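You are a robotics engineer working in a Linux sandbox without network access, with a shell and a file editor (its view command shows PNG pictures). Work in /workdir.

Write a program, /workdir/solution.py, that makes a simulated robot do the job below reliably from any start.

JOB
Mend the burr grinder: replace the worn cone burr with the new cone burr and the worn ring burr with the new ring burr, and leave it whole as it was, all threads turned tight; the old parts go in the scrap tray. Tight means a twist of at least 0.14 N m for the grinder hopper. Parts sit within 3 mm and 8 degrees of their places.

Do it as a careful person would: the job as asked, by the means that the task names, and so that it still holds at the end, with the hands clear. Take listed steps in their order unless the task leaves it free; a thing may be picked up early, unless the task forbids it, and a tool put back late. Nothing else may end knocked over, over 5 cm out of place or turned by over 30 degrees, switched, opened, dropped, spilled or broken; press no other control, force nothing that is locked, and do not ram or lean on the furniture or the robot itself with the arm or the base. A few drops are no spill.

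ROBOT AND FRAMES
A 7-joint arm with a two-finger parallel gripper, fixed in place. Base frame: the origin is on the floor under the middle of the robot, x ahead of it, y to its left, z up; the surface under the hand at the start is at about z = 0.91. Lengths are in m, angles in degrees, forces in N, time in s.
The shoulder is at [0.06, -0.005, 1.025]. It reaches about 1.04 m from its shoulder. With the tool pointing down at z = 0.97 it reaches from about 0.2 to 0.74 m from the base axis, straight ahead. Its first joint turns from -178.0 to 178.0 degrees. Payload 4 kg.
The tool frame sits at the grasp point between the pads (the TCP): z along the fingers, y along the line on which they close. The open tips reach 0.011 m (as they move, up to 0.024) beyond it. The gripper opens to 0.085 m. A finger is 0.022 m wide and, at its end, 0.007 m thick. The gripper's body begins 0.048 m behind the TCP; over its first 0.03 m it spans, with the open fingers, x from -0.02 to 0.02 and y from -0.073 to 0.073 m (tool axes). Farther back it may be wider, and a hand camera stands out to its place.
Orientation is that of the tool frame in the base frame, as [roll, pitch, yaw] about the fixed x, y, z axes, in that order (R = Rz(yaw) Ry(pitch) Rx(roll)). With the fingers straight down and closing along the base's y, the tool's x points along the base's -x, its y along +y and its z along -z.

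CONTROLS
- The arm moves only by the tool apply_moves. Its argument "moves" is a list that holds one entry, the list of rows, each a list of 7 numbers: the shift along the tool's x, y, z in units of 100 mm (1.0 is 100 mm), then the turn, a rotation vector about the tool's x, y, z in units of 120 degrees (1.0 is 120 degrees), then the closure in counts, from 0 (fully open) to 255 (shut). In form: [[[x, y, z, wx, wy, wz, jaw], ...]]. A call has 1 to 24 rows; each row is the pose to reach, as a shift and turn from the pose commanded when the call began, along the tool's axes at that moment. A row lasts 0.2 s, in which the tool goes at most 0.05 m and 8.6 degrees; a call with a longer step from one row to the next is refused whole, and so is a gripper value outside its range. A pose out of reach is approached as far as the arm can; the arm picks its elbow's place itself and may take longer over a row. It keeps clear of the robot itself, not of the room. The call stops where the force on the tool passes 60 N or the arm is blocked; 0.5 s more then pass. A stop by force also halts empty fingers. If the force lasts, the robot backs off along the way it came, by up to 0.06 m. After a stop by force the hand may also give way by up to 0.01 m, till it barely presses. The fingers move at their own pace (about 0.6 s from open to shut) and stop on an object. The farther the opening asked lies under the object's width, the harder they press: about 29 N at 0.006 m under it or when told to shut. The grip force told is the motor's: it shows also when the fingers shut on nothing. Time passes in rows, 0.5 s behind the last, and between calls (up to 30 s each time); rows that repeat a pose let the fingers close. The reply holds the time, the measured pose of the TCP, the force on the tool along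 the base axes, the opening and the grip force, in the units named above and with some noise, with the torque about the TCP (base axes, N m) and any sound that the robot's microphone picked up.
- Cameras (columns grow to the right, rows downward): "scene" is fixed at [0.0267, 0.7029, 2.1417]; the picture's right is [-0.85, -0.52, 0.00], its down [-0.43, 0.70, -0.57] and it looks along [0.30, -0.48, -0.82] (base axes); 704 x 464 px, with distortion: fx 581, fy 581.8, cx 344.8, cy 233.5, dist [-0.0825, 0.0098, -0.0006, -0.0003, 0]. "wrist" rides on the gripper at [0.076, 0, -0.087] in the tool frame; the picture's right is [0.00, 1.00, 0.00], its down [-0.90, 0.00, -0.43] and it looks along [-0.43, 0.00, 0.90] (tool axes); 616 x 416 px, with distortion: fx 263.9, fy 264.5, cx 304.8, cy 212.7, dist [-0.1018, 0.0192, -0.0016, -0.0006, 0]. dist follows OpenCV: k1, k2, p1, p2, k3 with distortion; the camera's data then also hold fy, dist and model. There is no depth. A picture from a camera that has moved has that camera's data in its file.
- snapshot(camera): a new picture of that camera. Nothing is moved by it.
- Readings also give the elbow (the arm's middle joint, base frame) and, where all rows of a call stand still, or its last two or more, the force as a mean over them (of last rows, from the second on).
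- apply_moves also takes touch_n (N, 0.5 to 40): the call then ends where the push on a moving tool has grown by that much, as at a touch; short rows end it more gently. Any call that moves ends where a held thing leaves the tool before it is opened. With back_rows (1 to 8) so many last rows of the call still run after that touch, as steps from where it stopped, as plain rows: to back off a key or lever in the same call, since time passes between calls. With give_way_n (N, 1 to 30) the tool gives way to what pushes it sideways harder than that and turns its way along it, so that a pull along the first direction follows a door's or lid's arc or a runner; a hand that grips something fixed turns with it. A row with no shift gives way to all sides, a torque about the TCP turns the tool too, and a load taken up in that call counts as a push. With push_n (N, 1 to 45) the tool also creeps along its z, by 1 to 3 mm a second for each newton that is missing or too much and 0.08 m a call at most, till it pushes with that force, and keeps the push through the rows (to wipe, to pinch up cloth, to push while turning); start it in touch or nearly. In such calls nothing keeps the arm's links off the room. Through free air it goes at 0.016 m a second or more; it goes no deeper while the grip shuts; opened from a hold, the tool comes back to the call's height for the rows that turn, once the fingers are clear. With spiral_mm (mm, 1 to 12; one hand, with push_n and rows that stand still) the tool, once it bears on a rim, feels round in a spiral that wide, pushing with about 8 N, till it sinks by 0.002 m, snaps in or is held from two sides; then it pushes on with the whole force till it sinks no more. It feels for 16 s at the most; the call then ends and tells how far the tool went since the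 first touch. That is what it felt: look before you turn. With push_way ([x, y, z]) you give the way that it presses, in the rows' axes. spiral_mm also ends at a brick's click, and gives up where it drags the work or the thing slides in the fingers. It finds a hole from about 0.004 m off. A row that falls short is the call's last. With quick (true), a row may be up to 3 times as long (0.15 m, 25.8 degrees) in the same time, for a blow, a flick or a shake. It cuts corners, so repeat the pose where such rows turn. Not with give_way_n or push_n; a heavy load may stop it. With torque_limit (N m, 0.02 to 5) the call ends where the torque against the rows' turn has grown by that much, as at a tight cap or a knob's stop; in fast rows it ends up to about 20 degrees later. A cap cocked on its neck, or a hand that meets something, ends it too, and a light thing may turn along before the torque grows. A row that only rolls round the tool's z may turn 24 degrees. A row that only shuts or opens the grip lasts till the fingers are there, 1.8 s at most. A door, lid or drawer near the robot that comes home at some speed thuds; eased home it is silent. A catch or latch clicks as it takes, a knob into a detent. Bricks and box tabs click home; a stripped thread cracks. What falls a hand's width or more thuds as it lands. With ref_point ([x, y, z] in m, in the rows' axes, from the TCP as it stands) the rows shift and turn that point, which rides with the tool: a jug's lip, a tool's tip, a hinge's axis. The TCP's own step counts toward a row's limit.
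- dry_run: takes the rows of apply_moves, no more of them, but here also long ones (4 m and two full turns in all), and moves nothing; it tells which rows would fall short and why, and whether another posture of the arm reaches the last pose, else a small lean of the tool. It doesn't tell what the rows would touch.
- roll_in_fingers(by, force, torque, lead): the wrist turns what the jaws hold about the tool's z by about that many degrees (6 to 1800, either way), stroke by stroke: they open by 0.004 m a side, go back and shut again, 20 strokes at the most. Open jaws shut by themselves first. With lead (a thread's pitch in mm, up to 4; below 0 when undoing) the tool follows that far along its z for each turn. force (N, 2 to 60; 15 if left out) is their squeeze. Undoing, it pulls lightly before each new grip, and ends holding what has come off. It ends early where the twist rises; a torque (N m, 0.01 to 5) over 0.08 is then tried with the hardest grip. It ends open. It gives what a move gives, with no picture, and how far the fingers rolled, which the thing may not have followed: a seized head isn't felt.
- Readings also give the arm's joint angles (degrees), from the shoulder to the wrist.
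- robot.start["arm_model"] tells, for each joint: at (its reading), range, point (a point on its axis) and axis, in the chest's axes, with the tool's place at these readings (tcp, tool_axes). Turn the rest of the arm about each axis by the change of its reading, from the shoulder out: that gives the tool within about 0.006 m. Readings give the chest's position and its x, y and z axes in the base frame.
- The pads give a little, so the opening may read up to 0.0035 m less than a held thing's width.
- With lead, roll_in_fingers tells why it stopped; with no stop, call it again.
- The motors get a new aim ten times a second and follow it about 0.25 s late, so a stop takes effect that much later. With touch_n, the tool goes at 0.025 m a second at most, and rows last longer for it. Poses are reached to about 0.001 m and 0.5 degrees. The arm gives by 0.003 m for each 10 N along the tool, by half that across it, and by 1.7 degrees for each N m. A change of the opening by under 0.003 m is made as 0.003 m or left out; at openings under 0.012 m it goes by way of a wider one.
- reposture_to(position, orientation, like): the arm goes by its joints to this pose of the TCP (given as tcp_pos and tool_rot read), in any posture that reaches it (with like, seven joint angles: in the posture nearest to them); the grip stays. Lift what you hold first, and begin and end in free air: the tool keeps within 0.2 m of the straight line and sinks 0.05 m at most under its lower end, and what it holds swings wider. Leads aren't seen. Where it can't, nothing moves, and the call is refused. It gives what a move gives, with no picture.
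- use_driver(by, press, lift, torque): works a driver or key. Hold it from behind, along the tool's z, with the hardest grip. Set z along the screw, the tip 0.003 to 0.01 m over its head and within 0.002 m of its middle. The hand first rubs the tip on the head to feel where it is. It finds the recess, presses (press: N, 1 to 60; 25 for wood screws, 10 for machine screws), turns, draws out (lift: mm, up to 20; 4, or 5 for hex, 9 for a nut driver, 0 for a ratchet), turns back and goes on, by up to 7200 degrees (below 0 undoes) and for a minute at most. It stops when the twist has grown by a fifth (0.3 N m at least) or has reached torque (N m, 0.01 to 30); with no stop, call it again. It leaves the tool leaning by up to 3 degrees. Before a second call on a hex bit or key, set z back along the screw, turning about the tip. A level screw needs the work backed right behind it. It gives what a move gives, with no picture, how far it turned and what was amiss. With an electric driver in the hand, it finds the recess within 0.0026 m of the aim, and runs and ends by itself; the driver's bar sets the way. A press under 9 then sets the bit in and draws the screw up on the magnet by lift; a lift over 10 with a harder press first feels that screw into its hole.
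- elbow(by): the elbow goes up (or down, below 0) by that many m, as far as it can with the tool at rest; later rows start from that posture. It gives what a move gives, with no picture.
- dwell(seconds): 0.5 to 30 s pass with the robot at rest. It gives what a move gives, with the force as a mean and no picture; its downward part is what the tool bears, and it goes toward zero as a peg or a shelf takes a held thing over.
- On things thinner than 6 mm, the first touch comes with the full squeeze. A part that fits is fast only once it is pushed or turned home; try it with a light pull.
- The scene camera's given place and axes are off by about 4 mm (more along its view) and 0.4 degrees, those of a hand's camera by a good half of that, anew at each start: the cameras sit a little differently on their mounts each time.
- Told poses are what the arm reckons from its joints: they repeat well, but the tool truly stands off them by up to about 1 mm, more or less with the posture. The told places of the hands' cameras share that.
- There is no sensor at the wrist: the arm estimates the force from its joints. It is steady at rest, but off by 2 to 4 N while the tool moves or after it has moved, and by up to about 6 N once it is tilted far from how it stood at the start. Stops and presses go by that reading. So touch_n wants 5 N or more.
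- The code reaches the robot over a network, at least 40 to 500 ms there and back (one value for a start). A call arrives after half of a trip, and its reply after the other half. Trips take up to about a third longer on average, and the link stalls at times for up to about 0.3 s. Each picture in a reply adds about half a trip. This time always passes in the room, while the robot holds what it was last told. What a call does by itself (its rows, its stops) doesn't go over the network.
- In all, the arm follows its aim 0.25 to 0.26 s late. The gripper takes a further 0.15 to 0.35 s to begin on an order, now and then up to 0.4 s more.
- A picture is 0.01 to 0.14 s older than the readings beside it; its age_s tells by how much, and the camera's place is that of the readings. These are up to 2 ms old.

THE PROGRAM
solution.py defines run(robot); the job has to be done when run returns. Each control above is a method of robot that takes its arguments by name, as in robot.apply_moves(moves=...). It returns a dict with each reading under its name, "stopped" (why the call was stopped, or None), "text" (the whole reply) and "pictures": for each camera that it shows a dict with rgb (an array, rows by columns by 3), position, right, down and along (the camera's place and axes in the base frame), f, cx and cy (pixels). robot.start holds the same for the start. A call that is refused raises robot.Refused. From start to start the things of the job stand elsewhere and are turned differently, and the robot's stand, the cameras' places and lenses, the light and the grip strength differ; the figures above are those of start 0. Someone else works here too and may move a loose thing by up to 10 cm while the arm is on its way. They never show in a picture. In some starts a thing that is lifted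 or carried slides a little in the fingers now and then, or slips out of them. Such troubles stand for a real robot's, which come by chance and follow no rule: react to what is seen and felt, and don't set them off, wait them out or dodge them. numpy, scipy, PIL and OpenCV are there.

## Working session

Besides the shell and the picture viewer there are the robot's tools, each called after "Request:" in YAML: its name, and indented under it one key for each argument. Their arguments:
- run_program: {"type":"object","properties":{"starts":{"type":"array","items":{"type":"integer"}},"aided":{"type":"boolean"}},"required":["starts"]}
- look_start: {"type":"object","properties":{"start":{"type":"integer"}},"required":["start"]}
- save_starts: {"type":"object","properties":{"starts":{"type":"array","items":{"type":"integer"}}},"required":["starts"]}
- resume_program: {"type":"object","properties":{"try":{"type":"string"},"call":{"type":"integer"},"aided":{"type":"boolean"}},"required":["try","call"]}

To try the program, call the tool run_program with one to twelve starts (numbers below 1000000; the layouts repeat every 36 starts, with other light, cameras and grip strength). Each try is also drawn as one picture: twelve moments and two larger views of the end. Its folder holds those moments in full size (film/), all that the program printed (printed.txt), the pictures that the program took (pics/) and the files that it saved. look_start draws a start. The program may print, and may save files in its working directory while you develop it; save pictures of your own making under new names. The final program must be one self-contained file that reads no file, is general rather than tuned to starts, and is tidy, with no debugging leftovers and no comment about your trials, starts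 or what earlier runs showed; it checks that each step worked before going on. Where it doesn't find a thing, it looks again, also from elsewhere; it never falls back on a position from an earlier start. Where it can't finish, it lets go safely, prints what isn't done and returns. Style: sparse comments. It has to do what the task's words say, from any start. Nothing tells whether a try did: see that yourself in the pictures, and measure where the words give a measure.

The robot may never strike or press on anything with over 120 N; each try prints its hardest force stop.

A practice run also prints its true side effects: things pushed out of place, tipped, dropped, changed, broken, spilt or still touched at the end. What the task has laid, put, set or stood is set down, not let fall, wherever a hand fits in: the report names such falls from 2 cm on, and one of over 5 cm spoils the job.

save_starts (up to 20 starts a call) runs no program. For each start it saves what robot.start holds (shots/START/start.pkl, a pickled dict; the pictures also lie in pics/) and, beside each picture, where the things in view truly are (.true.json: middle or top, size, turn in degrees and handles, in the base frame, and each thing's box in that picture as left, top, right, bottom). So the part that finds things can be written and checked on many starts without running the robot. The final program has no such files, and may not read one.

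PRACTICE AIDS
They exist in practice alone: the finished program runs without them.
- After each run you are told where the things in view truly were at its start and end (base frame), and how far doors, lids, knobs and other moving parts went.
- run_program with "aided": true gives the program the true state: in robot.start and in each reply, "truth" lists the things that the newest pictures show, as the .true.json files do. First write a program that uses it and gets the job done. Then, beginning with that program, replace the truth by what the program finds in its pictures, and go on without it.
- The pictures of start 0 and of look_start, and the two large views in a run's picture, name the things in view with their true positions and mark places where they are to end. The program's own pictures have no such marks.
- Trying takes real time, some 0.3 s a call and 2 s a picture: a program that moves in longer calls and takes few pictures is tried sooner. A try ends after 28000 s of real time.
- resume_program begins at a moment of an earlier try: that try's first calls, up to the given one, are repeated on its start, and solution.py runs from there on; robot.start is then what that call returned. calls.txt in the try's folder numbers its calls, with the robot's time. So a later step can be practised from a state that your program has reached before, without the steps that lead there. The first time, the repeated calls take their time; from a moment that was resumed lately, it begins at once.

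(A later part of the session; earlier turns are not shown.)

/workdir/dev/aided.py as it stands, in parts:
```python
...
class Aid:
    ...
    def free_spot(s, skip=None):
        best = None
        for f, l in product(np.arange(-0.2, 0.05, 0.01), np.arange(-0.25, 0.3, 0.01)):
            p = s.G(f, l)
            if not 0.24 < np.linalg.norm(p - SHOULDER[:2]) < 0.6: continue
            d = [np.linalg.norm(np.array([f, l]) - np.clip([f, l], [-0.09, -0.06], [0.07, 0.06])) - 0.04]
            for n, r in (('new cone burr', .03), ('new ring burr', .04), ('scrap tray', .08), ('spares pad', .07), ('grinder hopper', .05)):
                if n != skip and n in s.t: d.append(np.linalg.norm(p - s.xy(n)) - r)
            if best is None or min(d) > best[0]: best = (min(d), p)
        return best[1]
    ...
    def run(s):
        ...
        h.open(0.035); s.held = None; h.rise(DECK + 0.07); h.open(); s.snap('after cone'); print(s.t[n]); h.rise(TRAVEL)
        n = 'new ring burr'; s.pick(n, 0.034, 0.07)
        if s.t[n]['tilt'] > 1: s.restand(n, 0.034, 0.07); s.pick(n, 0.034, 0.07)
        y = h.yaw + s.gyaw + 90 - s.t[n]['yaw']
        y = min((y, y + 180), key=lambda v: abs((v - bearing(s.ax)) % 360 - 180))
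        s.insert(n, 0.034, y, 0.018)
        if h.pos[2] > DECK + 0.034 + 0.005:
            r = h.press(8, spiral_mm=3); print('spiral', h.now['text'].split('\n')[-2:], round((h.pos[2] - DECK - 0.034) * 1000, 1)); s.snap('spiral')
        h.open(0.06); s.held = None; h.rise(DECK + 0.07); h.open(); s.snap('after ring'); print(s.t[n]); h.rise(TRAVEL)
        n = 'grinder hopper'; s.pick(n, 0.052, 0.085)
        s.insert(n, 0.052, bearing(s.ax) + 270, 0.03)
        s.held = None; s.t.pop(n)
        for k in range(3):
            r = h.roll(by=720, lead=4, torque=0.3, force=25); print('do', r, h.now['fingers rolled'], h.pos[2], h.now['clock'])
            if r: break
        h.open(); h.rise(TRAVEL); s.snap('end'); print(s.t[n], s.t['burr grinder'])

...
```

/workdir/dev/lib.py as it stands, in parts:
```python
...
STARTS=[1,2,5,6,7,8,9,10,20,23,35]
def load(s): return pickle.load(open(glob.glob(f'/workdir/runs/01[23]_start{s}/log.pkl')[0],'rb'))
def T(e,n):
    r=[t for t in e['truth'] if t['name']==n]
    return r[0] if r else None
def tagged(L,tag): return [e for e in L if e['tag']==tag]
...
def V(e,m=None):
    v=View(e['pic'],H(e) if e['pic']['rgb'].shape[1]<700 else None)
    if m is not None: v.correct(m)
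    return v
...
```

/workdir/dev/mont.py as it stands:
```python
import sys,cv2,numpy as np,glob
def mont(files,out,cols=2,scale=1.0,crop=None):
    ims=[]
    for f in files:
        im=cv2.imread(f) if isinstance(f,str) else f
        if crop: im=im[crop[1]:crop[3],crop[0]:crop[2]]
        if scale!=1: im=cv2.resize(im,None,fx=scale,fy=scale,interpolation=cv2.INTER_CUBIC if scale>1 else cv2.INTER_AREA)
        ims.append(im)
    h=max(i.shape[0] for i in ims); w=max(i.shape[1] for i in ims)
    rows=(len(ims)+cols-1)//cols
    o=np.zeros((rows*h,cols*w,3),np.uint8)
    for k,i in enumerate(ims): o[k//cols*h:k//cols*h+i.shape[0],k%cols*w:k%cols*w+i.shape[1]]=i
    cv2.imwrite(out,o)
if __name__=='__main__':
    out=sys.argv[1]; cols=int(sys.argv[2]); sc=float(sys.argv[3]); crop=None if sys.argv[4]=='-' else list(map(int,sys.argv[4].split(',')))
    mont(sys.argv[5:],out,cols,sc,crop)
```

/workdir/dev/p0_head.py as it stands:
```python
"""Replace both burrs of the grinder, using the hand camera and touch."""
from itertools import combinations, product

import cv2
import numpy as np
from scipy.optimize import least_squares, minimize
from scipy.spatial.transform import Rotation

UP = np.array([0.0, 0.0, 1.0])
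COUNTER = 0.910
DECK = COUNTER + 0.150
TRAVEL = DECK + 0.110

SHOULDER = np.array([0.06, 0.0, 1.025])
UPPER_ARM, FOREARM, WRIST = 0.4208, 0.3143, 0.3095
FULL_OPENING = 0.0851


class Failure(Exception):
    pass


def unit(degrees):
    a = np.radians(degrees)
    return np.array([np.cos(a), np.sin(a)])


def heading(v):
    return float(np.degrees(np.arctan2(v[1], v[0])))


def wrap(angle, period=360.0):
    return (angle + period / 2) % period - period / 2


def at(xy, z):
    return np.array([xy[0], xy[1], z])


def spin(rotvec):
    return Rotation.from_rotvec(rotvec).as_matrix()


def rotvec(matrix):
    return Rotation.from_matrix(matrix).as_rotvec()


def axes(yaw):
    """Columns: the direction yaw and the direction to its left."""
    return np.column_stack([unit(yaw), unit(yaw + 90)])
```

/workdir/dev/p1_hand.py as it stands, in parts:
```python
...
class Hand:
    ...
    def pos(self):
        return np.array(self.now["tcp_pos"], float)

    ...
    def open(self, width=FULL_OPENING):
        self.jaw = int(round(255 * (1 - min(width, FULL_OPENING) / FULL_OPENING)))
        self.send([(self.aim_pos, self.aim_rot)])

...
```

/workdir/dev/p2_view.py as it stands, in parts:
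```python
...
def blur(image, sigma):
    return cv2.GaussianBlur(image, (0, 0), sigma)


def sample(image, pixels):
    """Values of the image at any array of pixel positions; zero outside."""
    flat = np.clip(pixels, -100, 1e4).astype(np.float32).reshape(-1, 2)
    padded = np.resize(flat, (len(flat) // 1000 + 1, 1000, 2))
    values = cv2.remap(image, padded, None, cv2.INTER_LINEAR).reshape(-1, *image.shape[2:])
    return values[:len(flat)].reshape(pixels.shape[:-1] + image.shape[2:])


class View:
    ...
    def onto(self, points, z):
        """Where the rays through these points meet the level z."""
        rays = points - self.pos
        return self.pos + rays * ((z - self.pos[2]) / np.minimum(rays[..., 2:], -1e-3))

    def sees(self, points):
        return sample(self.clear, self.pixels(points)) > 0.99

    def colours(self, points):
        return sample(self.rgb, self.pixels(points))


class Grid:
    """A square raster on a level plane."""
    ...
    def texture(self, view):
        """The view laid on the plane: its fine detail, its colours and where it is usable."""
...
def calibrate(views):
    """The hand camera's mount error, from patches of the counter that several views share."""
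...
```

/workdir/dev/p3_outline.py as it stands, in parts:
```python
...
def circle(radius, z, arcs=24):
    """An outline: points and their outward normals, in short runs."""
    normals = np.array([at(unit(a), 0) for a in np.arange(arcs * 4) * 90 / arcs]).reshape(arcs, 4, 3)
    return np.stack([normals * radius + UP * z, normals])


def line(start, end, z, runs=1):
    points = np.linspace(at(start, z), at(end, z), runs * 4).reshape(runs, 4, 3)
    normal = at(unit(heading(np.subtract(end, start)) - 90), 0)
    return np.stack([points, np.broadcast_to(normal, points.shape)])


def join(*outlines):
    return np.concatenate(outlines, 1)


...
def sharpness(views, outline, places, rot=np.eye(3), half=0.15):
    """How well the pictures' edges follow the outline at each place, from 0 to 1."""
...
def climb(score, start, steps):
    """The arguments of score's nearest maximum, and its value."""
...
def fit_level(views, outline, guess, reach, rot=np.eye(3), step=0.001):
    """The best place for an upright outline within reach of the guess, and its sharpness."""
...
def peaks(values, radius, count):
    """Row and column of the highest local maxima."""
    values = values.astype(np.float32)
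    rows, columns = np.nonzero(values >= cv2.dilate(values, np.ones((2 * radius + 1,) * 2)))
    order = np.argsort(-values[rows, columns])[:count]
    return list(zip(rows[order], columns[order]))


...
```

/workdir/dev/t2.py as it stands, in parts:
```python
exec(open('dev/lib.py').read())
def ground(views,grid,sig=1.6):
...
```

View /workdir/v/a.png

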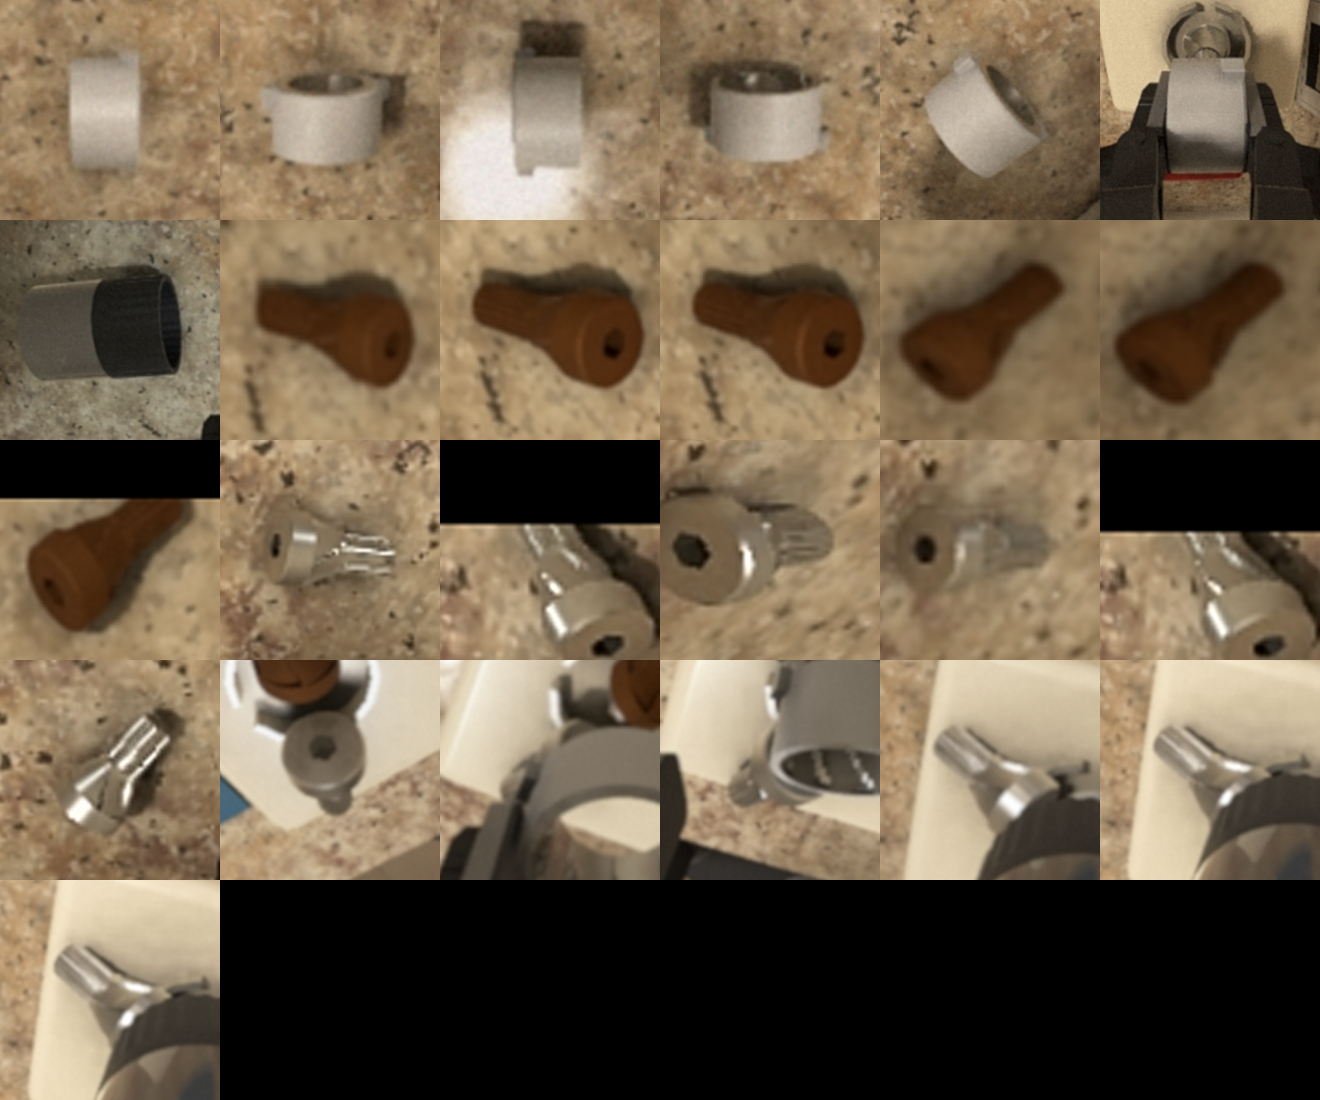

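```bash
cd /workdir; python - <<'E'
exec(open('dev/lib.py').read())
ims=[]; n='new ring burr'; MM={}
for s in STARTS:
    L=load(s); vs=[V(e) for e in tagged(L,'local '+n)[:4]]; m=calibrate(vs); MM[s]=m
    es=[tagged(L,'at '+n)[-1],tagged(L,'held '+n)[-1],tagged(L,'after ring')[-1]]
    for e in es:
        t=T(e,n); v=V(e,m); c=np.array(t['centre'])-[0,0,.013]
        if t['tilt']>3: ims.append(np.zeros((110,480,3),np.uint8)); continue
        p,sc=fit_level([v],RING_RIM,c,0.004)
        a0=heading(v.pos[:2]-p[:2])
        P=np.array([[p+at(unit(a0+a)*0.022,z) for a in np.linspace(-80,80,480)] for z in np.linspace(0.030,-0.008,110)])
        im=np.uint8(v.colours(P))[:,:,::-1].copy()
        a=wrap(t['yaw']-a0,180); x=int((a+80)*3); cv2.line(im,(x,0),(x,12),(0,0,255),2); cv2.putText(im,str(s),(2,12),0,.4,(0,255,255))
        ims.append(im)
mont(ims,'v/a.png',3)
pickle.dump(MM,open('dev/mounts.pkl','wb'))
E
```

```text
(no output)
```

View /workdir/v/a.png

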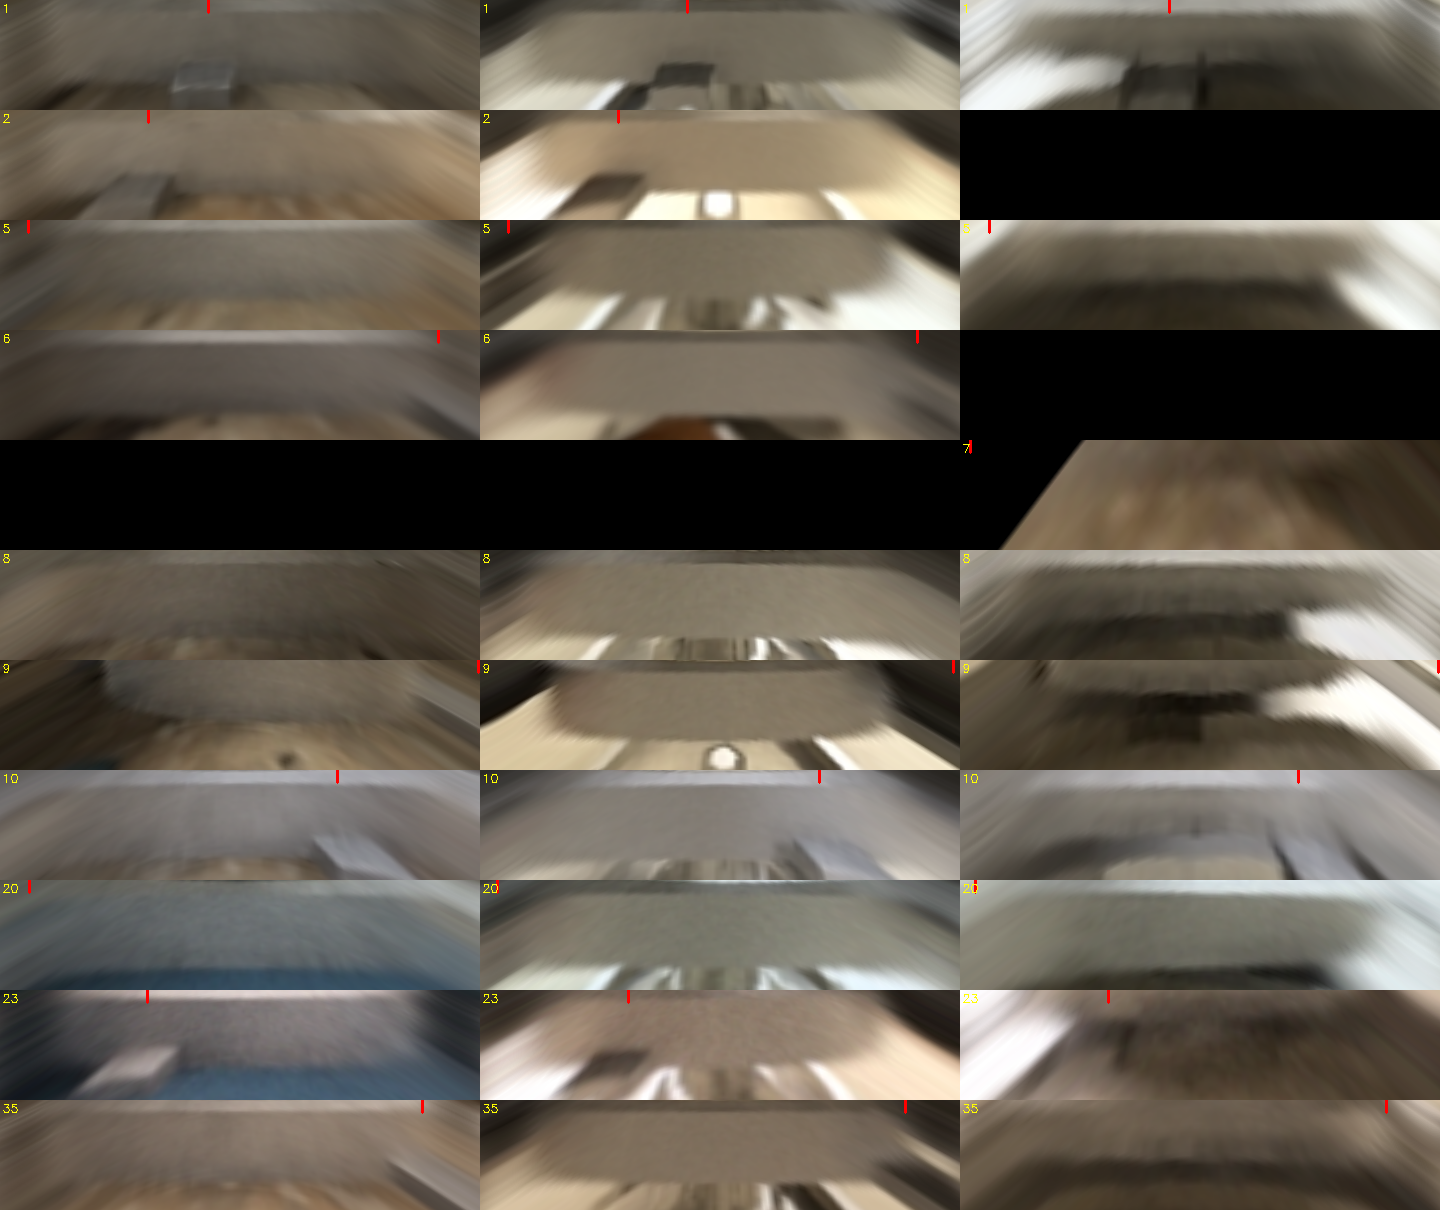

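```bash
cd /workdir; cat > dev/p4_scan.py <<'E'


# ---------------------------------------------------------------- finding loose parts

@dataclass(frozen=True)
class Shape:
    """A part as a solid of revolution, and how it is held when upright."""
    profile: tuple
    top: np.ndarray
    grip_height: float
    grip_width: float
    lying_tilt: float = 90.0

    @property
    def height(self):
        return self.profile[-1][0]

    @property
    def radius(self):
        return self.profile[0][1]

    def resting(self, xy, axis, level):
        """The pose in which the part's middle is over xy and it just touches the level."""
        side = np.hypot(axis[0], axis[1])
        lowest = min((z - self.height / 2) * axis[2] - r * side for z, r in self.profile)
        return Pose(self, at(xy, level - lowest), axis, level)


CONE = Shape(((0, 0.012), (0.008, 0.012), (0.024, 0.0073), (0.044, 0.007)), CONE_TOP, 0.050, 0.014, 97.0)
RING = Shape(((0, 0.022), (0.026, 0.022)), RING_RIM, 0.034, 0.044)
HOPPER = Shape(((0, 0.0295), (0.078, 0.0295)), HOPPER_RIM, 0.052, 0.059)


def tipped(tilt, toward):
    return at(unit(toward) * np.sin(np.radians(tilt)), np.cos(np.radians(tilt)))


@dataclass
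class Pose:
    shape: Shape
    middle: np.ndarray
    axis: np.ndarray
    level: float
    score: float = 0.0

    @property
    def tilt(self):
        return float(np.degrees(np.arccos(np.clip(self.axis[2], -1, 1))))

    @property
    def foot(self):
        return self.middle - self.axis * self.shape.height / 2

    @property
    def rot(self):
        return spin(at(unit(heading(self.axis) + 90), 0) * np.radians(self.tilt))

    def hoops(self):
        around = np.array([at(unit(a), 0) for a in range(0, 360, 20)])
        return self.foot + np.array([around * r + UP * z for z, r in self.shape.profile]) @ self.rot.T


def grown(mask, radius):
    return cv2.distanceTransform(np.uint8(~mask), cv2.DIST_L2, 5) <= radius


def opened(mask, radius):
    return grown(~grown(~mask, radius), radius)


def is_blue(log):
    return log[..., 2] - log[..., 0] > 0.55


def is_red(log):
    return (log[..., 0] - log[..., 1] > 0.40) & (log[..., 1] - log[..., 2] < 0.10)


class Evidence:
    """For each view, laid on one level: +1 where something small is in the way, -1 where nothing is."""

    def __init__(self, views, grid, maps):
        self.views, self.grid, self.maps = views, grid, maps

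    def level(self, xy):
        return self.grid.z

    def match(self, pose, reach):
        """The best shift of the pose, within reach, for its silhouettes; and how well they then fit."""
        grid, hoops = self.grid, pose.hoops()
        slack, rim = int(reach / grid.step), 0.008 / grid.step
        total, count = 0.0, 0.0
        for view, evidence in zip(self.views, self.maps):
            cells = grid.cells(view.onto(hoops, grid.z))
            corner = np.floor(cells.min((0, 1)) - rim)
            size = np.minimum(np.ceil(cells.max((0, 1)) + rim - corner), 300).astype(int)
            inside = np.zeros(size[::-1], np.uint8)
            for pair in zip(cells, cells[1:]):
                hull = cv2.convexHull(np.int32((np.vstack(pair) - corner) * 16))
                cv2.fillConvexPoly(inside, hull, 255, cv2.LINE_AA, 4)
            away = cv2.distanceTransform(np.uint8(inside < 128), cv2.DIST_L2, 3)
            shell = (away > rim * 0.3) & (away <= rim)
            template = np.float32(inside / max(inside.sum(), 1) - shell / max(shell.sum(), 1)) / 2
            window = cv2.warpAffine(evidence, np.c_[np.eye(2), slack - corner], tuple(size + 2 * slack))
            total = total + cv2.matchTemplate(window, template, cv2.TM_CCORR)
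            count += np.mean(window != 0) ** 0.5
        _, best, _, cell = cv2.minMaxLoc(total / max(count, 2.0))
        return (np.array(cell) - slack) * grid.step * 0.9, best

    def fit(self, shape, xy, reach=0.016):
        """The pose of this shape near xy that explains the views best."""
        def place(xy, axis):
            return shape.resting(xy, axis, self.level(xy))

        def settle(xy, axis, reach):
            shift, _ = self.match(place(xy, axis), reach)
            pose = place(xy + shift, axis)
            pose.score = self.match(pose, 0)[1]
            return pose

        def refine(pose):
            def moved(x):
                return place(x[:2], spin(pose.rot @ at(x[2:], 0)) @ pose.axis)

            def score(x):
                p = moved(x)
                return self.match(p, 0)[1] + 0.6 * sharpness(self.views, shape.top, p.foot, p.rot) * max(p.axis[2], 0.3)
            x, _ = climb(score, [*pose.middle[:2], 0, 0], np.array([0.0015, 0.0015, 0.08, 0.08]))
            best = moved(x)
            best.score = self.match(best, 0)[1]
            return best

        standing = settle(xy, UP, reach)
        lying = max((settle(xy, tipped(shape.lying_tilt, a), reach) for a in range(0, 360, 20)), key=lambda p: p.score)
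        return standing, lying, refine

    def spots(self, count=8):
        """The middles of the most likely blobs."""
        level = self.grid.points + UP * 0.012
        mean = np.mean([sample(m, self.grid.cells(v.onto(level, self.grid.z))) for v, m in zip(self.views, self.maps)], 0)
        blobs = blur(np.maximum(blur(mean, 0.002 / self.grid.step), 0), 0.010 / self.grid.step)
        return [self.grid.xy[cell] for cell in peaks(blobs, int(0.015 / self.grid.step), count) if blobs[cell] > 0.05]


class CounterScan(Evidence):
    """Views from one spot agree where they see the speckled counter itself."""

    def __init__(self, views, half=0.30):
        grid = Grid(np.mean([v.pos for v in views], 0), half, 0.00125)
        mm = 0.001 / grid.step
        details, logs, usable = zip(*(grid.texture(v) for v in views))
        unlike = np.full((len(views),) + grid.xy.shape[:2], np.nan, np.float32)
        for i, j in combinations(range(len(views)), 2):
            a, b = details[i], details[j]
            gap = (blur((a - b) ** 2, 1.6) + 1e-4) / (blur(a * a + b * b, 1.6) + 1e-4)
            gap[~(usable[i] & usable[j])] = np.nan
            unlike[i], unlike[j] = np.fmin(unlike[i], gap), np.fmin(unlike[j], gap)
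        maps, pads, stones = [], [], []
        for gap, log in zip(unlike, logs):
            stone = opened(blur(np.nan_to_num(gap, nan=1), 2) < 0.4, 6 * mm)
            colour = np.median(log[stone], 0) if stone.any() else np.median(log, (0, 1))
            tint = blur(log, 0.8) - colour
            pad, tray = is_blue(tint), is_red(tint)
            tray &= grown(opened(tray, 8 * mm), 12 * mm)
            pad &= grown(opened(pad, 8 * mm), 25 * mm)
            evidence = np.nan_to_num(np.clip((gap - 0.42) / 0.2, -1, 1))
            evidence[pad | tray] = -1
            glare = opened((tint.mean(2) > 0.45) | (log.min(2) > np.log(245)), 12 * mm)
            bulky = opened(blur(np.where(evidence == 0, 1, evidence), 3 * mm) > 0, 48 * mm)
            evidence[(evidence > 0) & (grown(glare, 10 * mm) | grown(bulky, 12 * mm))] = 0
            maps.append(evidence)
            pads.append(pad)
            stones.append(stone & ~grown(pad | tray, 3 * mm))
        super().__init__(views, grid, maps)
        self.pad = opened(np.any(pads, 0), 5 * mm)
        self.bare = np.any(stones, 0)

    def level(self, xy):
        return COUNTER + 0.004 * (self.pad_share(xy, 0.016) > 0.5)

    def pad_share(self, xy, radius):
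        around = xy + np.array([unit(a) for a in range(0, 360, 15)]) * radius
        return sample(np.uint8(self.pad), self.grid.cells(around)).mean()
E
sed -i 's/^from itertools import combinations, product/from dataclasses import dataclass\nfrom itertools import combinations, product/' dev/p0_head.py
sed -i 's/@dataclass(frozen=True)/@dataclass(eq=False)/' dev/p4_scan.py
cat > dev/t3.py <<'E'
exec(open('dev/lib.py').read())
def show(S):
    return [cv2.applyColorMap(np.uint8((m+1)*127),cv2.COLORMAP_BONE) for m in S.maps]
ims=[]
for s in STARTS:
    L=load(s); es=tagged(L,'survey')[3:7]; vs=[V(e) for e in es]; calibrate(vs)
    t0=time.time(); S=CounterScan(vs); sp=S.spots(); 
    out=[]
    for xy in sp:
        names=[n for n in ('new cone burr','new ring burr') if np.linalg.norm(xy-T(es[0],n)['centre'][:2])<0.025]
        r=[S.fit(sh,xy) for sh in (CONE,RING,HOPPER)]
        out.append((names[0][4:8] if names else '-')+' '+' '.join('%2.0f/%2.0f'%(a.score*100,b.score*100) for a,b,_ in r))
    print(s,'%.1fs'%(time.time()-t0),' | '.join(out[:5]))
    im=show(S)[1]
    for xy in sp: cv2.circle(im,tuple(np.int32(S.grid.cells(xy))),20,(0,0,255),1)
    ims.append(im)
mont(ims,'v/a.png',4,0.8)
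E
python dev/t3.py
```

```text
1 1.6s - 30/41 34/36 29/33 | cone 58/51 46/54 20/17 | - 39/61 38/44 29/39 | ring 34/39 39/38 30/35 | - 29/32 27/33 24/23
2 2.3s - 39/51 43/44 33/36 | - 16/23 31/21 30/35 | cone 62/49 36/44 13/11 | - 39/43 36/38 33/40 | - 27/37 21/29 17/24
5 1.9s - 33/50 40/44 41/46 | ring 32/43 34/37 27/27 | cone 58/49 38/46 14/13 | - 22/36 23/26 25/29 | - 23/36 19/20 10/11
6 2.4s - 31/35 37/34 17/20 | - 35/49 46/44 30/34 | cone 65/49 35/44 12/13 | - 38/49 35/39 25/32 | - 29/41 34/32 14/16
7 2.4s ring 32/53 36/32 23/27 | cone 57/56 43/50 19/19 | - 33/50 34/38 24/32 | - 42/48 36/38 26/31 | - 23/50 24/25 11/15
8 2.4s - 27/41 36/37 31/35 | ring 32/61 52/46 27/29 | - 21/40 15/21  7/11 | - 48/54 36/46 29/26 | cone 62/59 30/40  6/ 8
9 2.4s cone 56/50 40/48 16/16 | ring 41/58 40/33 27/24 | - 23/48 20/24 15/23 | - 34/33 22/24 17/21 | - 35/43 28/31 12/15
10 1.8s - 39/46 42/47 27/39 | - 35/48 40/40 30/34 | - 31/42 37/38 20/24 | ring 36/51 33/31 25/29 | cone 71/43 27/33 10/ 9
20 1.7s - 34/43 39/36 27/32 | - 27/46 34/40 38/48 | cone 63/58 42/52 14/15 | ring 44/47 25/36 26/22 | - 29/31 25/33 24/23
23 1.8s cone 63/52 44/52 15/15 | - 34/42 46/47 32/35 | - 28/38 24/28 22/30 | - 20/35 15/17  9/10 | ring 33/38 23/23 16/13
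35 2.4s cone 65/51 37/43  9/11 | - 30/46 39/39 24/31 | - 27/43 27/31 16/27 | ring 39/51 38/34 31/28 | - 26/54 20/25 11/17
```

View /workdir/v/a.png

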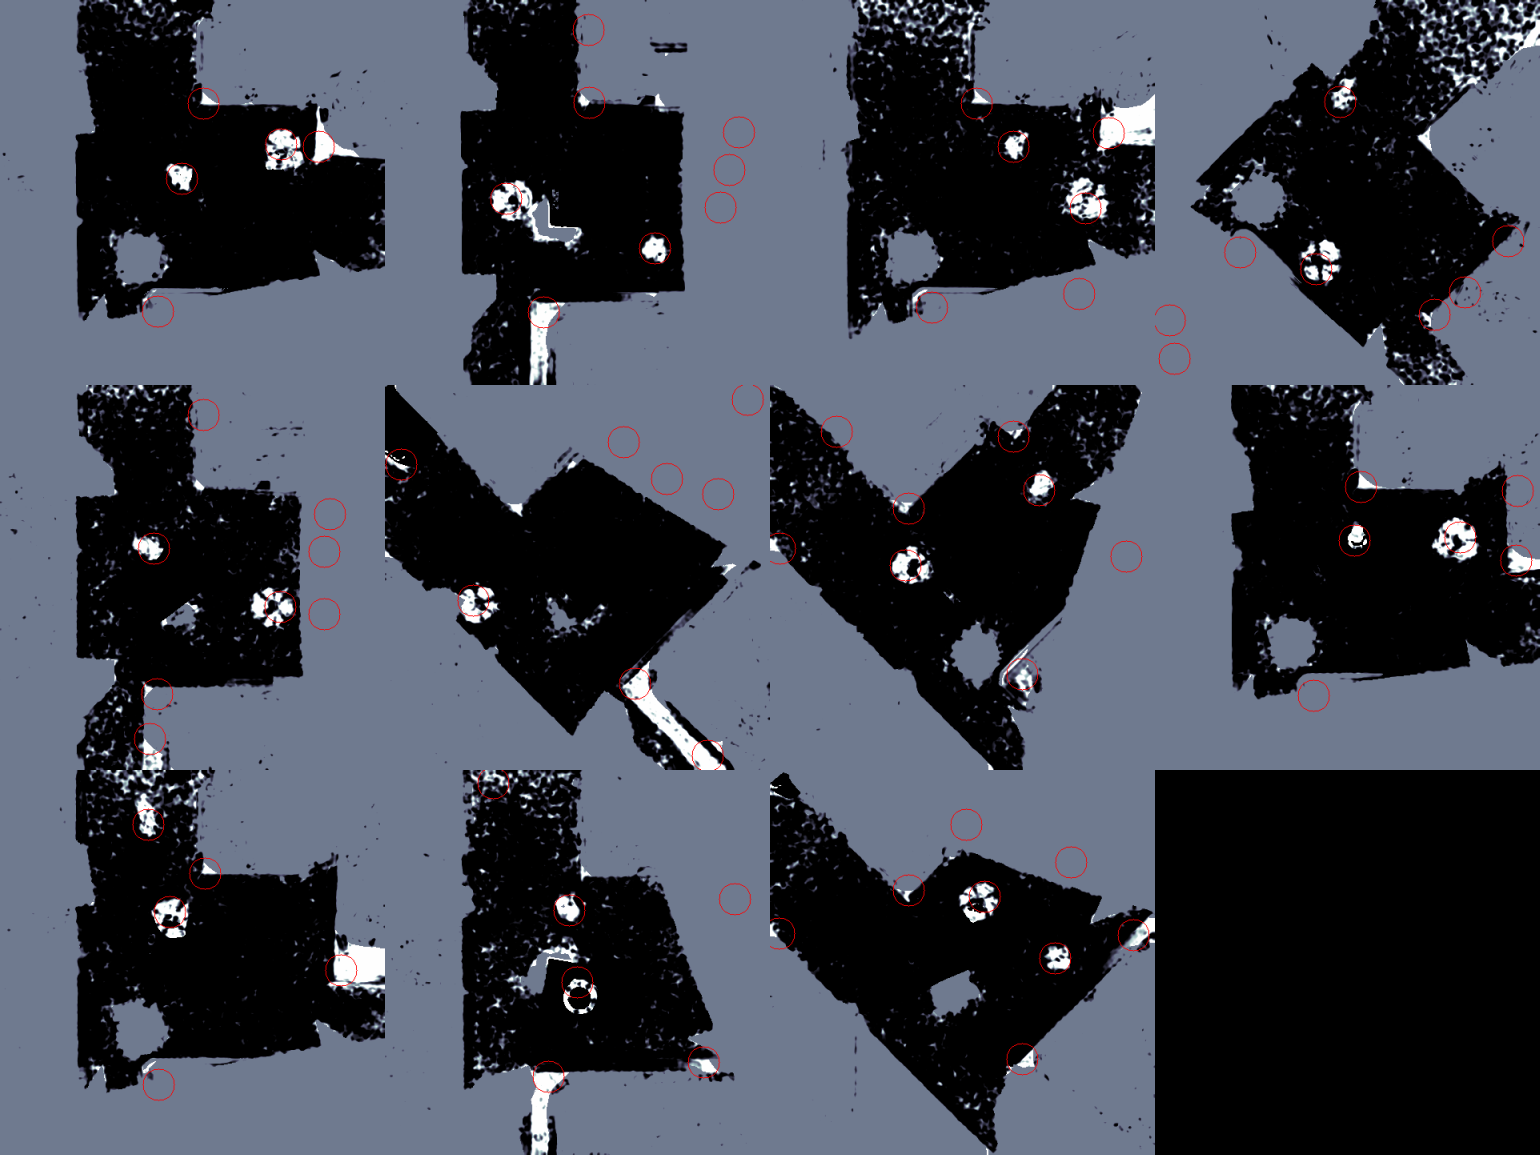

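```bash
cd /workdir; python - <<'E'
s=open('dev/p4_scan.py').read()
a=s.index('class Evidence:')
s=s[:a]+'''class Evidence:
    """For each view, laid on one level: +1 where something is in the way, -1 where nothing is."""

    def __init__(self, views, grid, maps):
        self.views, self.grid, self.maps = views, grid, maps
        self.sifted = {}

    def level(self, xy):
        return self.grid.z

    def maps_for(self, shape):
        """The maps without what is too bulky or too long to be this part."""
        if shape not in self.sifted:
            step = self.grid.step
            widest, longest = (1.3 * shape.radius + 0.008) / step, (1.6 * (shape.height + shape.radius) + 0.02) / step
            self.sifted[shape] = []
            for evidence in self.maps:
                solid = blur(np.where(evidence == 0, 1, evidence), 0.0025 / step) > 0
                bulky = grown(opened(solid, widest), 0.45 * widest)
                _, labels, boxes, _ = cv2.connectedComponentsWithStats(np.uint8(solid & ~bulky))
                bulky |= solid & (np.hypot(boxes[:, 2], boxes[:, 3]) > 1.2 * longest)[labels]
                self.sifted[shape].append(np.where(bulky & (evidence > 0), 0, evidence))
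        return self.sifted[shape]

    def match(self, pose, reach=0.0):
        """The shift of the pose, within reach, at which its silhouettes fit best, and how well."""
        grid, hoops = self.grid, pose.hoops()
        slack, rim = int(reach / grid.step), 0.009 / grid.step
        total, count = 0.0, 0.0
        for view, evidence in zip(self.views, self.maps_for(pose.shape)):
            cells = grid.cells(view.onto(hoops, grid.z))
            corner = np.floor(cells.min((0, 1)) - rim)
            size = np.minimum(np.ceil(cells.max((0, 1)) + rim - corner), 300).astype(int)
            cells = np.int32((cells - corner) * 16)
            inside = np.zeros(size[::-1], np.uint8)
            for pair in zip(cells, cells[1:]):
                cv2.fillConvexPoly(inside, cv2.convexHull(np.vstack(pair)), 255, cv2.LINE_AA, 4)
            away = cv2.distanceTransform(np.uint8(inside < 128), cv2.DIST_L2, 3)
            shell = (away > rim * 0.35) & (away <= rim)
            if pose.shape is RING and abs(pose.axis[2]) > 0.8:
                cv2.fillConvexPoly(inside, np.int32(0.7 * cells.mean(0) + 0.3 * cells.mean((0, 1))), 0, cv2.LINE_AA, 4)
            template = np.float32(inside / max(inside.sum(), 1) - shell / max(shell.sum(), 1)) / 2
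            window = cv2.warpAffine(evidence, np.c_[np.eye(2), slack - corner], tuple(size + 2 * slack))
            total = total + cv2.matchTemplate(window, template, cv2.TM_CCORR)
            count += view.sees(pose.middle)
        _, best, _, cell = cv2.minMaxLoc(total / max(count, 2.0))
        return (np.array(cell) - slack) * grid.step * 0.9, best

    def fit(self, shape, xy, reach=0.016):
        """The pose of this shape near xy that explains the views best."""
        def place(xy, axis):
            return shape.resting(xy, axis, self.level(xy))

        def settle(xy, axis, reach):
            shift, _ = self.match(place(xy, axis), reach)
            pose = place(xy + shift, axis)
            pose.score = self.match(pose)[1]
            return pose

        def refine(pose):
            def moved(x):
                return place(x[:2], spin(pose.rot @ at(x[2:], 0)) @ pose.axis)

            def score(x):
                p = moved(x)
                return self.match(p)[1] + 0.6 * sharpness(self.views, shape.top, p.foot, p.rot) * max(p.axis[2], 0.3)
            x, _ = climb(score, [*pose.middle[:2], 0, 0], np.array([0.0015, 0.0015, 0.08, 0.08]))
            best = moved(x)
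            best.score = self.match(best)[1]
            return best

        standing = settle(xy, UP, reach)
        lying = max((settle(xy, tipped(shape.lying_tilt, a), reach) for a in range(0, 360, 20)), key=lambda p: p.score)
        return standing, lying, refine

    def spots(self, shape, count=6):
        """The middles of the blobs that could be this part."""
        grid = self.grid
        level = grid.points + UP * 0.012
        mean = np.mean([sample(m, grid.cells(v.onto(level, grid.z))) for v, m in zip(self.views, self.maps_for(shape))], 0)
        blobs = blur(np.maximum(blur(mean, 0.002 / grid.step), 0), 0.8 * shape.radius / grid.step)
        return [grid.xy[cell] for cell in peaks(blobs, int(shape.radius / grid.step), count) if blobs[cell] > 0.05]


class CounterScan(Evidence):
    """Views from one spot agree where they see the speckled counter itself."""

    def __init__(self, views, half=0.28):
        grid = Grid(np.mean([v.pos for v in views], 0), half, 0.00125)
        mm = 0.001 / grid.step
        details, logs, usable = zip(*(grid.texture(v) for v in views))
        unlike = np.full((len(views),) + grid.xy.shape[:2], np.nan, np.float32)
        for i, j in combinations(range(len(views)), 2):
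            a, b, both = details[i], details[j], usable[i] & usable[j]
            gap, grain = blur((a - b) ** 2, 1.6), blur(a * a + b * b, 1.6)
            matching = both & (gap < 0.3 * grain)
            if matching.any():
                gap = np.where(both, (gap + 1e-4) / (np.minimum(grain, 2 * np.median(grain[matching])) + 1e-4), np.nan)
                unlike[i], unlike[j] = np.fmin(unlike[i], gap), np.fmin(unlike[j], gap)
        maps, pads, stones = [], [], []
        for gap, log in zip(unlike, logs):
            stone = opened(blur(np.minimum(np.nan_to_num(gap, nan=1), 1), 2) < 0.45, 6 * mm)
            tint = blur(log, 0.8) - np.median(log[stone] if stone.any() else log.reshape(-1, 3), 0)
            pad, tray = is_blue(tint), is_red(tint)
            pad &= grown(opened(pad, 8 * mm), 25 * mm)
            tray &= grown(opened(tray, 8 * mm), 12 * mm)
            glare = opened((tint.mean(2) > 0.45) | (log.min(2) > np.log(245)), 12 * mm)
            evidence = np.nan_to_num(np.clip((gap - 0.45) / 0.2, -1, 1))
            evidence[(evidence > 0) & grown(glare, 10 * mm)] = 0
            evidence[grown(pad, 1.3 * mm) | tray] = -1
            maps.append(evidence)
            pads.append(pad)
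            stones.append(stone & ~grown(pad | tray, 3 * mm))
        super().__init__(views, grid, maps)
        self.pad = opened(np.any(pads, 0), 5 * mm)
        self.bare = np.any(stones, 0)

    def level(self, xy):
        return COUNTER + 0.004 * (self.pad_share(xy, 0.016) > 0.5)

    def pad_share(self, xy, radius):
        around = xy + np.array([unit(a) for a in range(0, 360, 15)]) * radius
        return sample(np.uint8(self.pad), self.grid.cells(around)).mean()
'''
open('dev/p4_scan.py','w').write(s)
E
cat > dev/t3.py <<'E'
exec(open('dev/lib.py').read())
ims=[]
for s in STARTS:
    L=load(s); es=tagged(L,'survey')[3:7]; vs=[V(e) for e in es]; calibrate(vs)
    t0=time.time(); S=CounterScan(vs); out=[]
    for sh,n in ((CONE,'new cone burr'),(RING,'new ring burr')):
        o=[]
        for xy in S.spots(sh):
            a,b,_=S.fit(sh,xy); p,sp=fit_level(vs,sh.top,a.foot,0.005)
            o.append((np.linalg.norm(xy-T(es[0],n)['centre'][:2])<0.025,a.score,b.score,sp))
        f=lambda x:'%2.0f/%2.0f e%2.0f'%tuple(np.array(x[1:])*100)
        out.append(n[4:8]+' '+' '.join(f(x) for x in o if x[0])+'  vs '+', '.join(f(x) for x in sorted([x for x in o if not x[0]],key=lambda x:-max(x[1:3]))[:2]))
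    print(s,'%.1fs'%(time.time()-t0),' | '.join(out))
    if s in (1,6,7,23):
        ims+=[cv2.applyColorMap(np.uint8((m+1)*127),cv2.COLORMAP_BONE) for m in (S.maps[1],S.maps_for(CONE)[1],S.maps_for(RING)[1])]+[cv2.cvtColor(np.uint8(S.bare*255+S.pad*100),cv2.COLOR_GRAY2BGR)]
mont(ims,'v/a.png',4,0.7)
E
python dev/t3.py
```

```text
1 1.3s cone 58/52 e72  vs 47/49 e61, 23/32 e33 | ring 46/42 e73  vs 26/50 e42, 21/24 e37
2 1.4s cone 61/56 e47  vs 37/43 e50, 27/35 e18 | ring 34/30 e73  vs 25/48 e37, 19/27 e38
5 1.1s cone 71/63 e67  vs 45/54 e48, 16/28 e24 | ring 62/64 e71  vs 30/55 e39
6 1.7s cone 61/55 e53  vs 43/50 e50, 40/49 e50 | ring 50/42 e74  vs 34/56 e37, 28/41 e41
7 1.5s cone 65/59 e58  vs 47/61 e57, 36/57 e45 | ring 64/53 e76  vs 29/48 e43, 23/28 e44
8 1.2s cone 58/57 e49  vs 47/54 e55, 48/49 e57 | ring 45/43 e83  vs 23/40 e40
9 1.8s cone 56/64 e70  vs 40/52 e52, 42/50 e55 | ring 63/42 e81  vs 34/45 e42, 35/31 e45
10 1.3s cone 70/43 e77  vs 43/55 e45, 27/41 e17 | ring 67/68 e77  vs 18/29 e37, 23/26 e37
20 1.5s cone 63/58 e54  vs 52/65 e53, 36/42 e20 | ring 59/48 e81  vs 32/53 e36, 21/18 e38
23 1.1s cone 73/57 e60  vs 26/38 e57, 15/24 e30 | ring 63/25 e83  vs 30/56 e35, 29/32 e35
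35 1.9s cone 72/54 e49  vs 47/59 e52, 26/39 e30 | ring 72/50 e75  vs 25/47 e40, 28/38 e43
```

View /workdir/v/a.png

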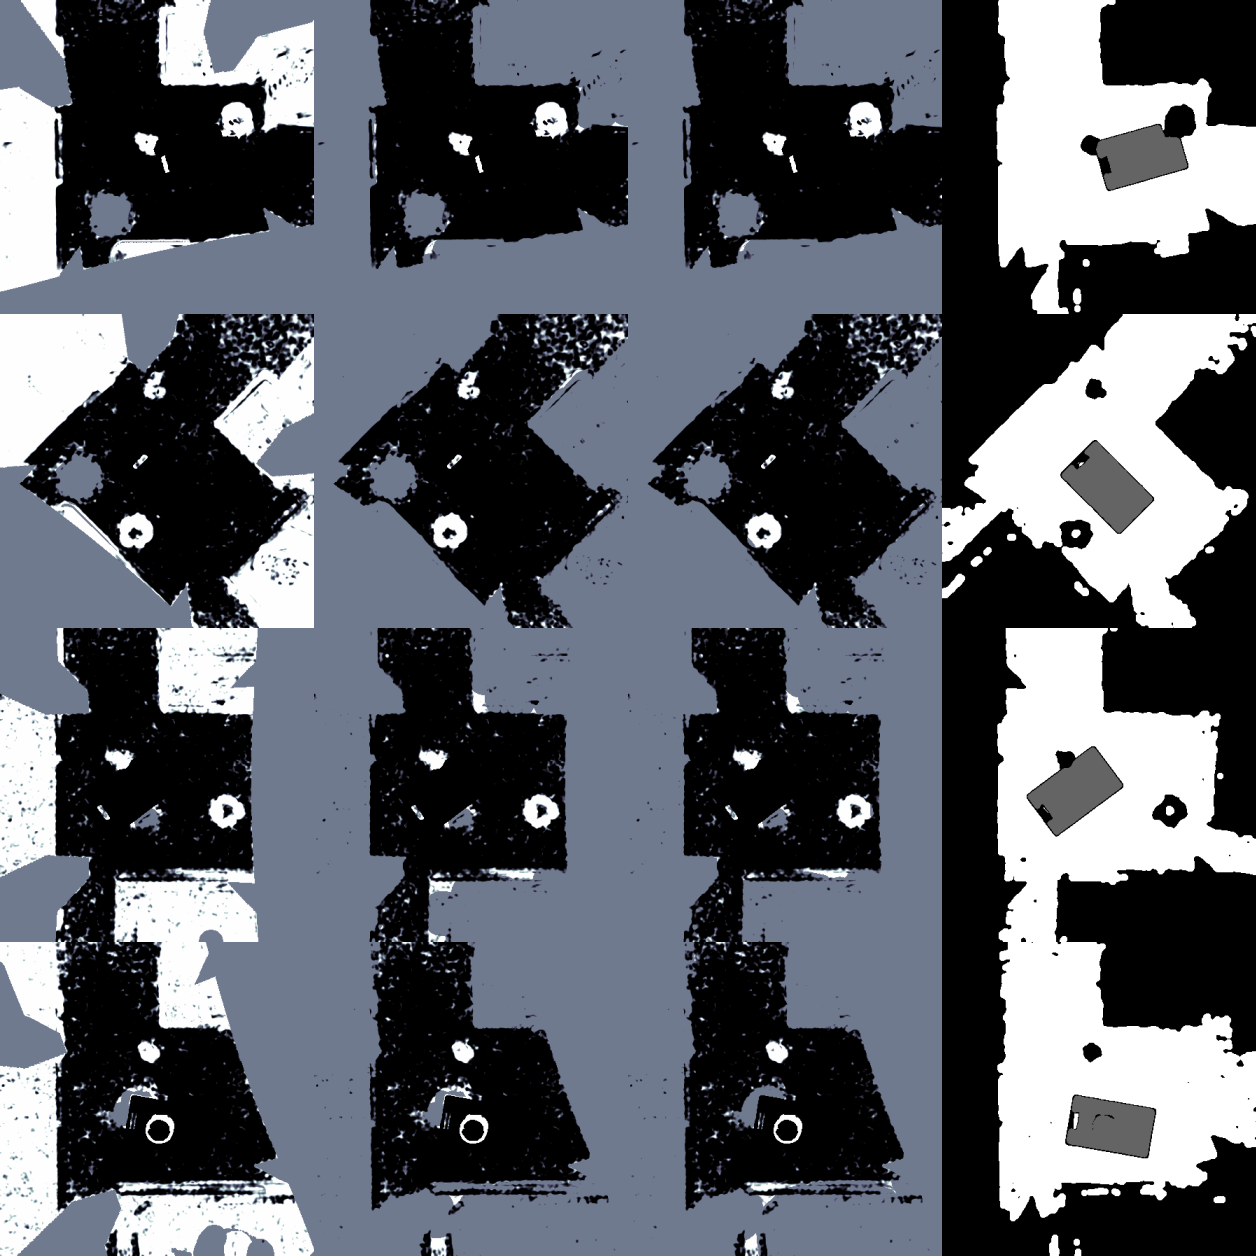

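```bash
cd /workdir; cat > dev/t4.py <<'E'
exec(open('dev/lib.py').read())
for sh,n in ((CONE,'new cone burr'),(RING,'new ring burr'),(HOPPER,'grinder hopper')):
  for s in STARTS:
    L=load(s); E=tagged(L,'local '+n)
    if sh is HOPPER and s>6: continue
    for k in range(0,len(E),4):
        es=E[k:k+4]; vs=[V(e) for e in es]; calibrate(vs); t=T(es[-1],n)
        t0=time.time(); S=CounterScan(vs,0.2); c=np.array(t['centre'])
        xy=min(S.spots(sh),key=lambda p:np.linalg.norm(p-c[:2]))
        a,b,ref=S.fit(sh,xy); o=''
        for p in (a,b):
            r=ref(p); o+=' | %2.0f>%2.0f e%2.0f tilt%3.0f'%(p.score*100,r.score*100,100*sharpness(vs,sh.top,r.foot,r.rot),r.tilt)+str(np.round((r.middle-c)*1000,1))
        print(n[4:8],s,'tilt',t['tilt'],'pad%.1f'%S.pad_share(a.foot[:2],sh.radius+.004),o)
E
python dev/t4.py
```

```text
cone 1 tilt 12 pad0.1  | 54>53 e69 tilt  7[-2.3  2.  -0.7] | 52>52 e26 tilt105[  3.3   7.  -11.4]
cone 2 tilt 0 pad0.0  | 62>62 e46 tilt  1[ 0.1 -0.2  0.2] | 51>52 e14 tilt 96[ -6.9   4.4 -11.6]
cone 5 tilt 0 pad0.0  | 67>67 e46 tilt  0[-0.3  0.6  0. ] | 54>55 e21 tilt 98[  6.6  -4.1 -12. ]
cone 6 tilt 0 pad0.0  | 71>73 e61 tilt  3[ 0.8 -0.8  0.6] | 53>53 e22 tilt102[  8.5   1.8 -10.6]
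cone 7 tilt 18 pad0.3  | 70>76 e60 tilt 12[-0.1 -1.2 -1. ] | 60>61 e34 tilt 95[ -6.    6.3 -14.3]
cone 8 tilt 0 pad0.0  | 73>73 e54 tilt  1[-0.1 -0.1  0.3] | 57>57 e39 tilt100[  3.7  -7.  -11.5]
cone 9 tilt 0 pad0.0  | 70>70 e54 tilt  3[ 1.1 -0.   0.6] | 53>53 e20 tilt 97[ -6.9   4.9 -11.7]
cone 10 tilt 0 pad1.0  | 71>71 e75 tilt  1[ 0.5 -0.5  0.2] | 44>45 e 5 tilt100[ -7.3   6.3 -11.3]
cone 20 tilt 0 pad0.0  | 63>63 e48 tilt  0[ 0.1 -0.3  0.1] | 51>52 e22 tilt101[  5.9  -6.5 -10.8]
cone 23 tilt 0 pad0.0  | 56>57 e40 tilt  4[-1.1  0.3  0.8] | 48>48 e27 tilt 98[  5.6  -3.6 -12. ]
cone 35 tilt 0 pad0.0  | 62>61 e50 tilt  0[-0.5  1.   0.1] | 49>49 e18 tilt 98[ -3.    7.1 -12. ]
ring 1 tilt 8 pad0.2  | 54>59 e77 tilt  8[ 1.7 -1.7 -0.2] | 43>46 e52 tilt101[  5.2 -11.    8. ]
ring 1 tilt 0 pad0.0  | 50>55 e74 tilt  6[-0.7  0.1  2.2] | 35>42 e42 tilt103[ 5.5 -9.9 11.3]
ring 2 tilt 0 pad0.0  | 40>40 e76 tilt  4[0.4 0.6 1.3] | 28>31 e44 tilt100[-3.2 -6.5 10.9]
ring 5 tilt 0 pad0.0  | 56>62 e69 tilt  9[ 0.1 -0.3  3.2] | 40>43 e45 tilt 97[-6.1 -2.8 10.4]
ring 6 tilt 0 pad0.0  | 46>50 e64 tilt  9[1.  0.9 3.2] | 35>36 e40 tilt 93[-9.1 -8.   9.6]
ring 7 tilt 0 pad0.0  | 54>59 e67 tilt 12[ 0.2 -0.4  4.2] | 39>43 e47 tilt101[ 5.7 -7.7 11. ]
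ring 7 tilt 90 pad0.0  | 48>50 e42 tilt  5[-0.7 -2.2 -7.3] | 48>49 e28 tilt 87[1.9 0.  0.6]
ring 8 tilt 0 pad0.0  | 56>57 e79 tilt  4[-1.4 -0.1  1.6] | 31>57 e78 tilt  4[0.  0.4 1.4]
ring 9 tilt 0 pad0.0  | 66>66 e74 tilt  2[ 0.4 -0.7  0.8] | 41>66 e75 tilt  1[ 0.7 -0.6  0.5]
ring 10 tilt 0 pad0.0  | 60>61 e80 tilt  3[-0.  -0.6  1. ] | 40>42 e34 tilt 80[ 6.   0.9 10.9]
ring 20 tilt 0 pad0.5  | 54>58 e78 tilt  6[ 0.7 -1.5  2.1] | 47>49 e48 tilt 93[  2.3 -15.2   5.7]
ring 23 tilt 0 pad0.0  |  9> 9 e32 tilt  4[-22.3 112.7  -2.4] | 15>15 e18 tilt 88[-40.2 101.2   5.4]
ring 35 tilt 8 pad0.3  | 62>71 e72 tilt 10[ 0.4 -2.4  0.6] | 46>49 e53 tilt101[ -4.5 -11.6   8.1]
ring 35 tilt 0 pad0.0  | 58>59 e79 tilt  3[1.2 0.7 1. ] | 42>43 e46 tilt 97[ 8.3 -2.5 10.4]
der  1 tilt 0 pad0.0  | 34>38 e63 tilt  4[-2.8 -1.6  1.8] | 32>32 e22 tilt 91[-2. -5. -9.]
der  2 tilt 0 pad0.0  | 61>63 e65 tilt  2[1.  0.3 0.9] | 51>52 e21 tilt 92[ 1.4  0.3 -7.8]
der  5 tilt 0 pad0.0  | 58>62 e62 tilt  3[-0.2 -2.3  1.6] | 53>53 e21 tilt 90[-1.7 -5.6 -9.4]
der  6 tilt 0 pad0.0  | 61>65 e62 tilt  4[-1.1  2.1  2. ] | 56>57 e15 tilt 90[ 1.1  1.9 -9.2]
```

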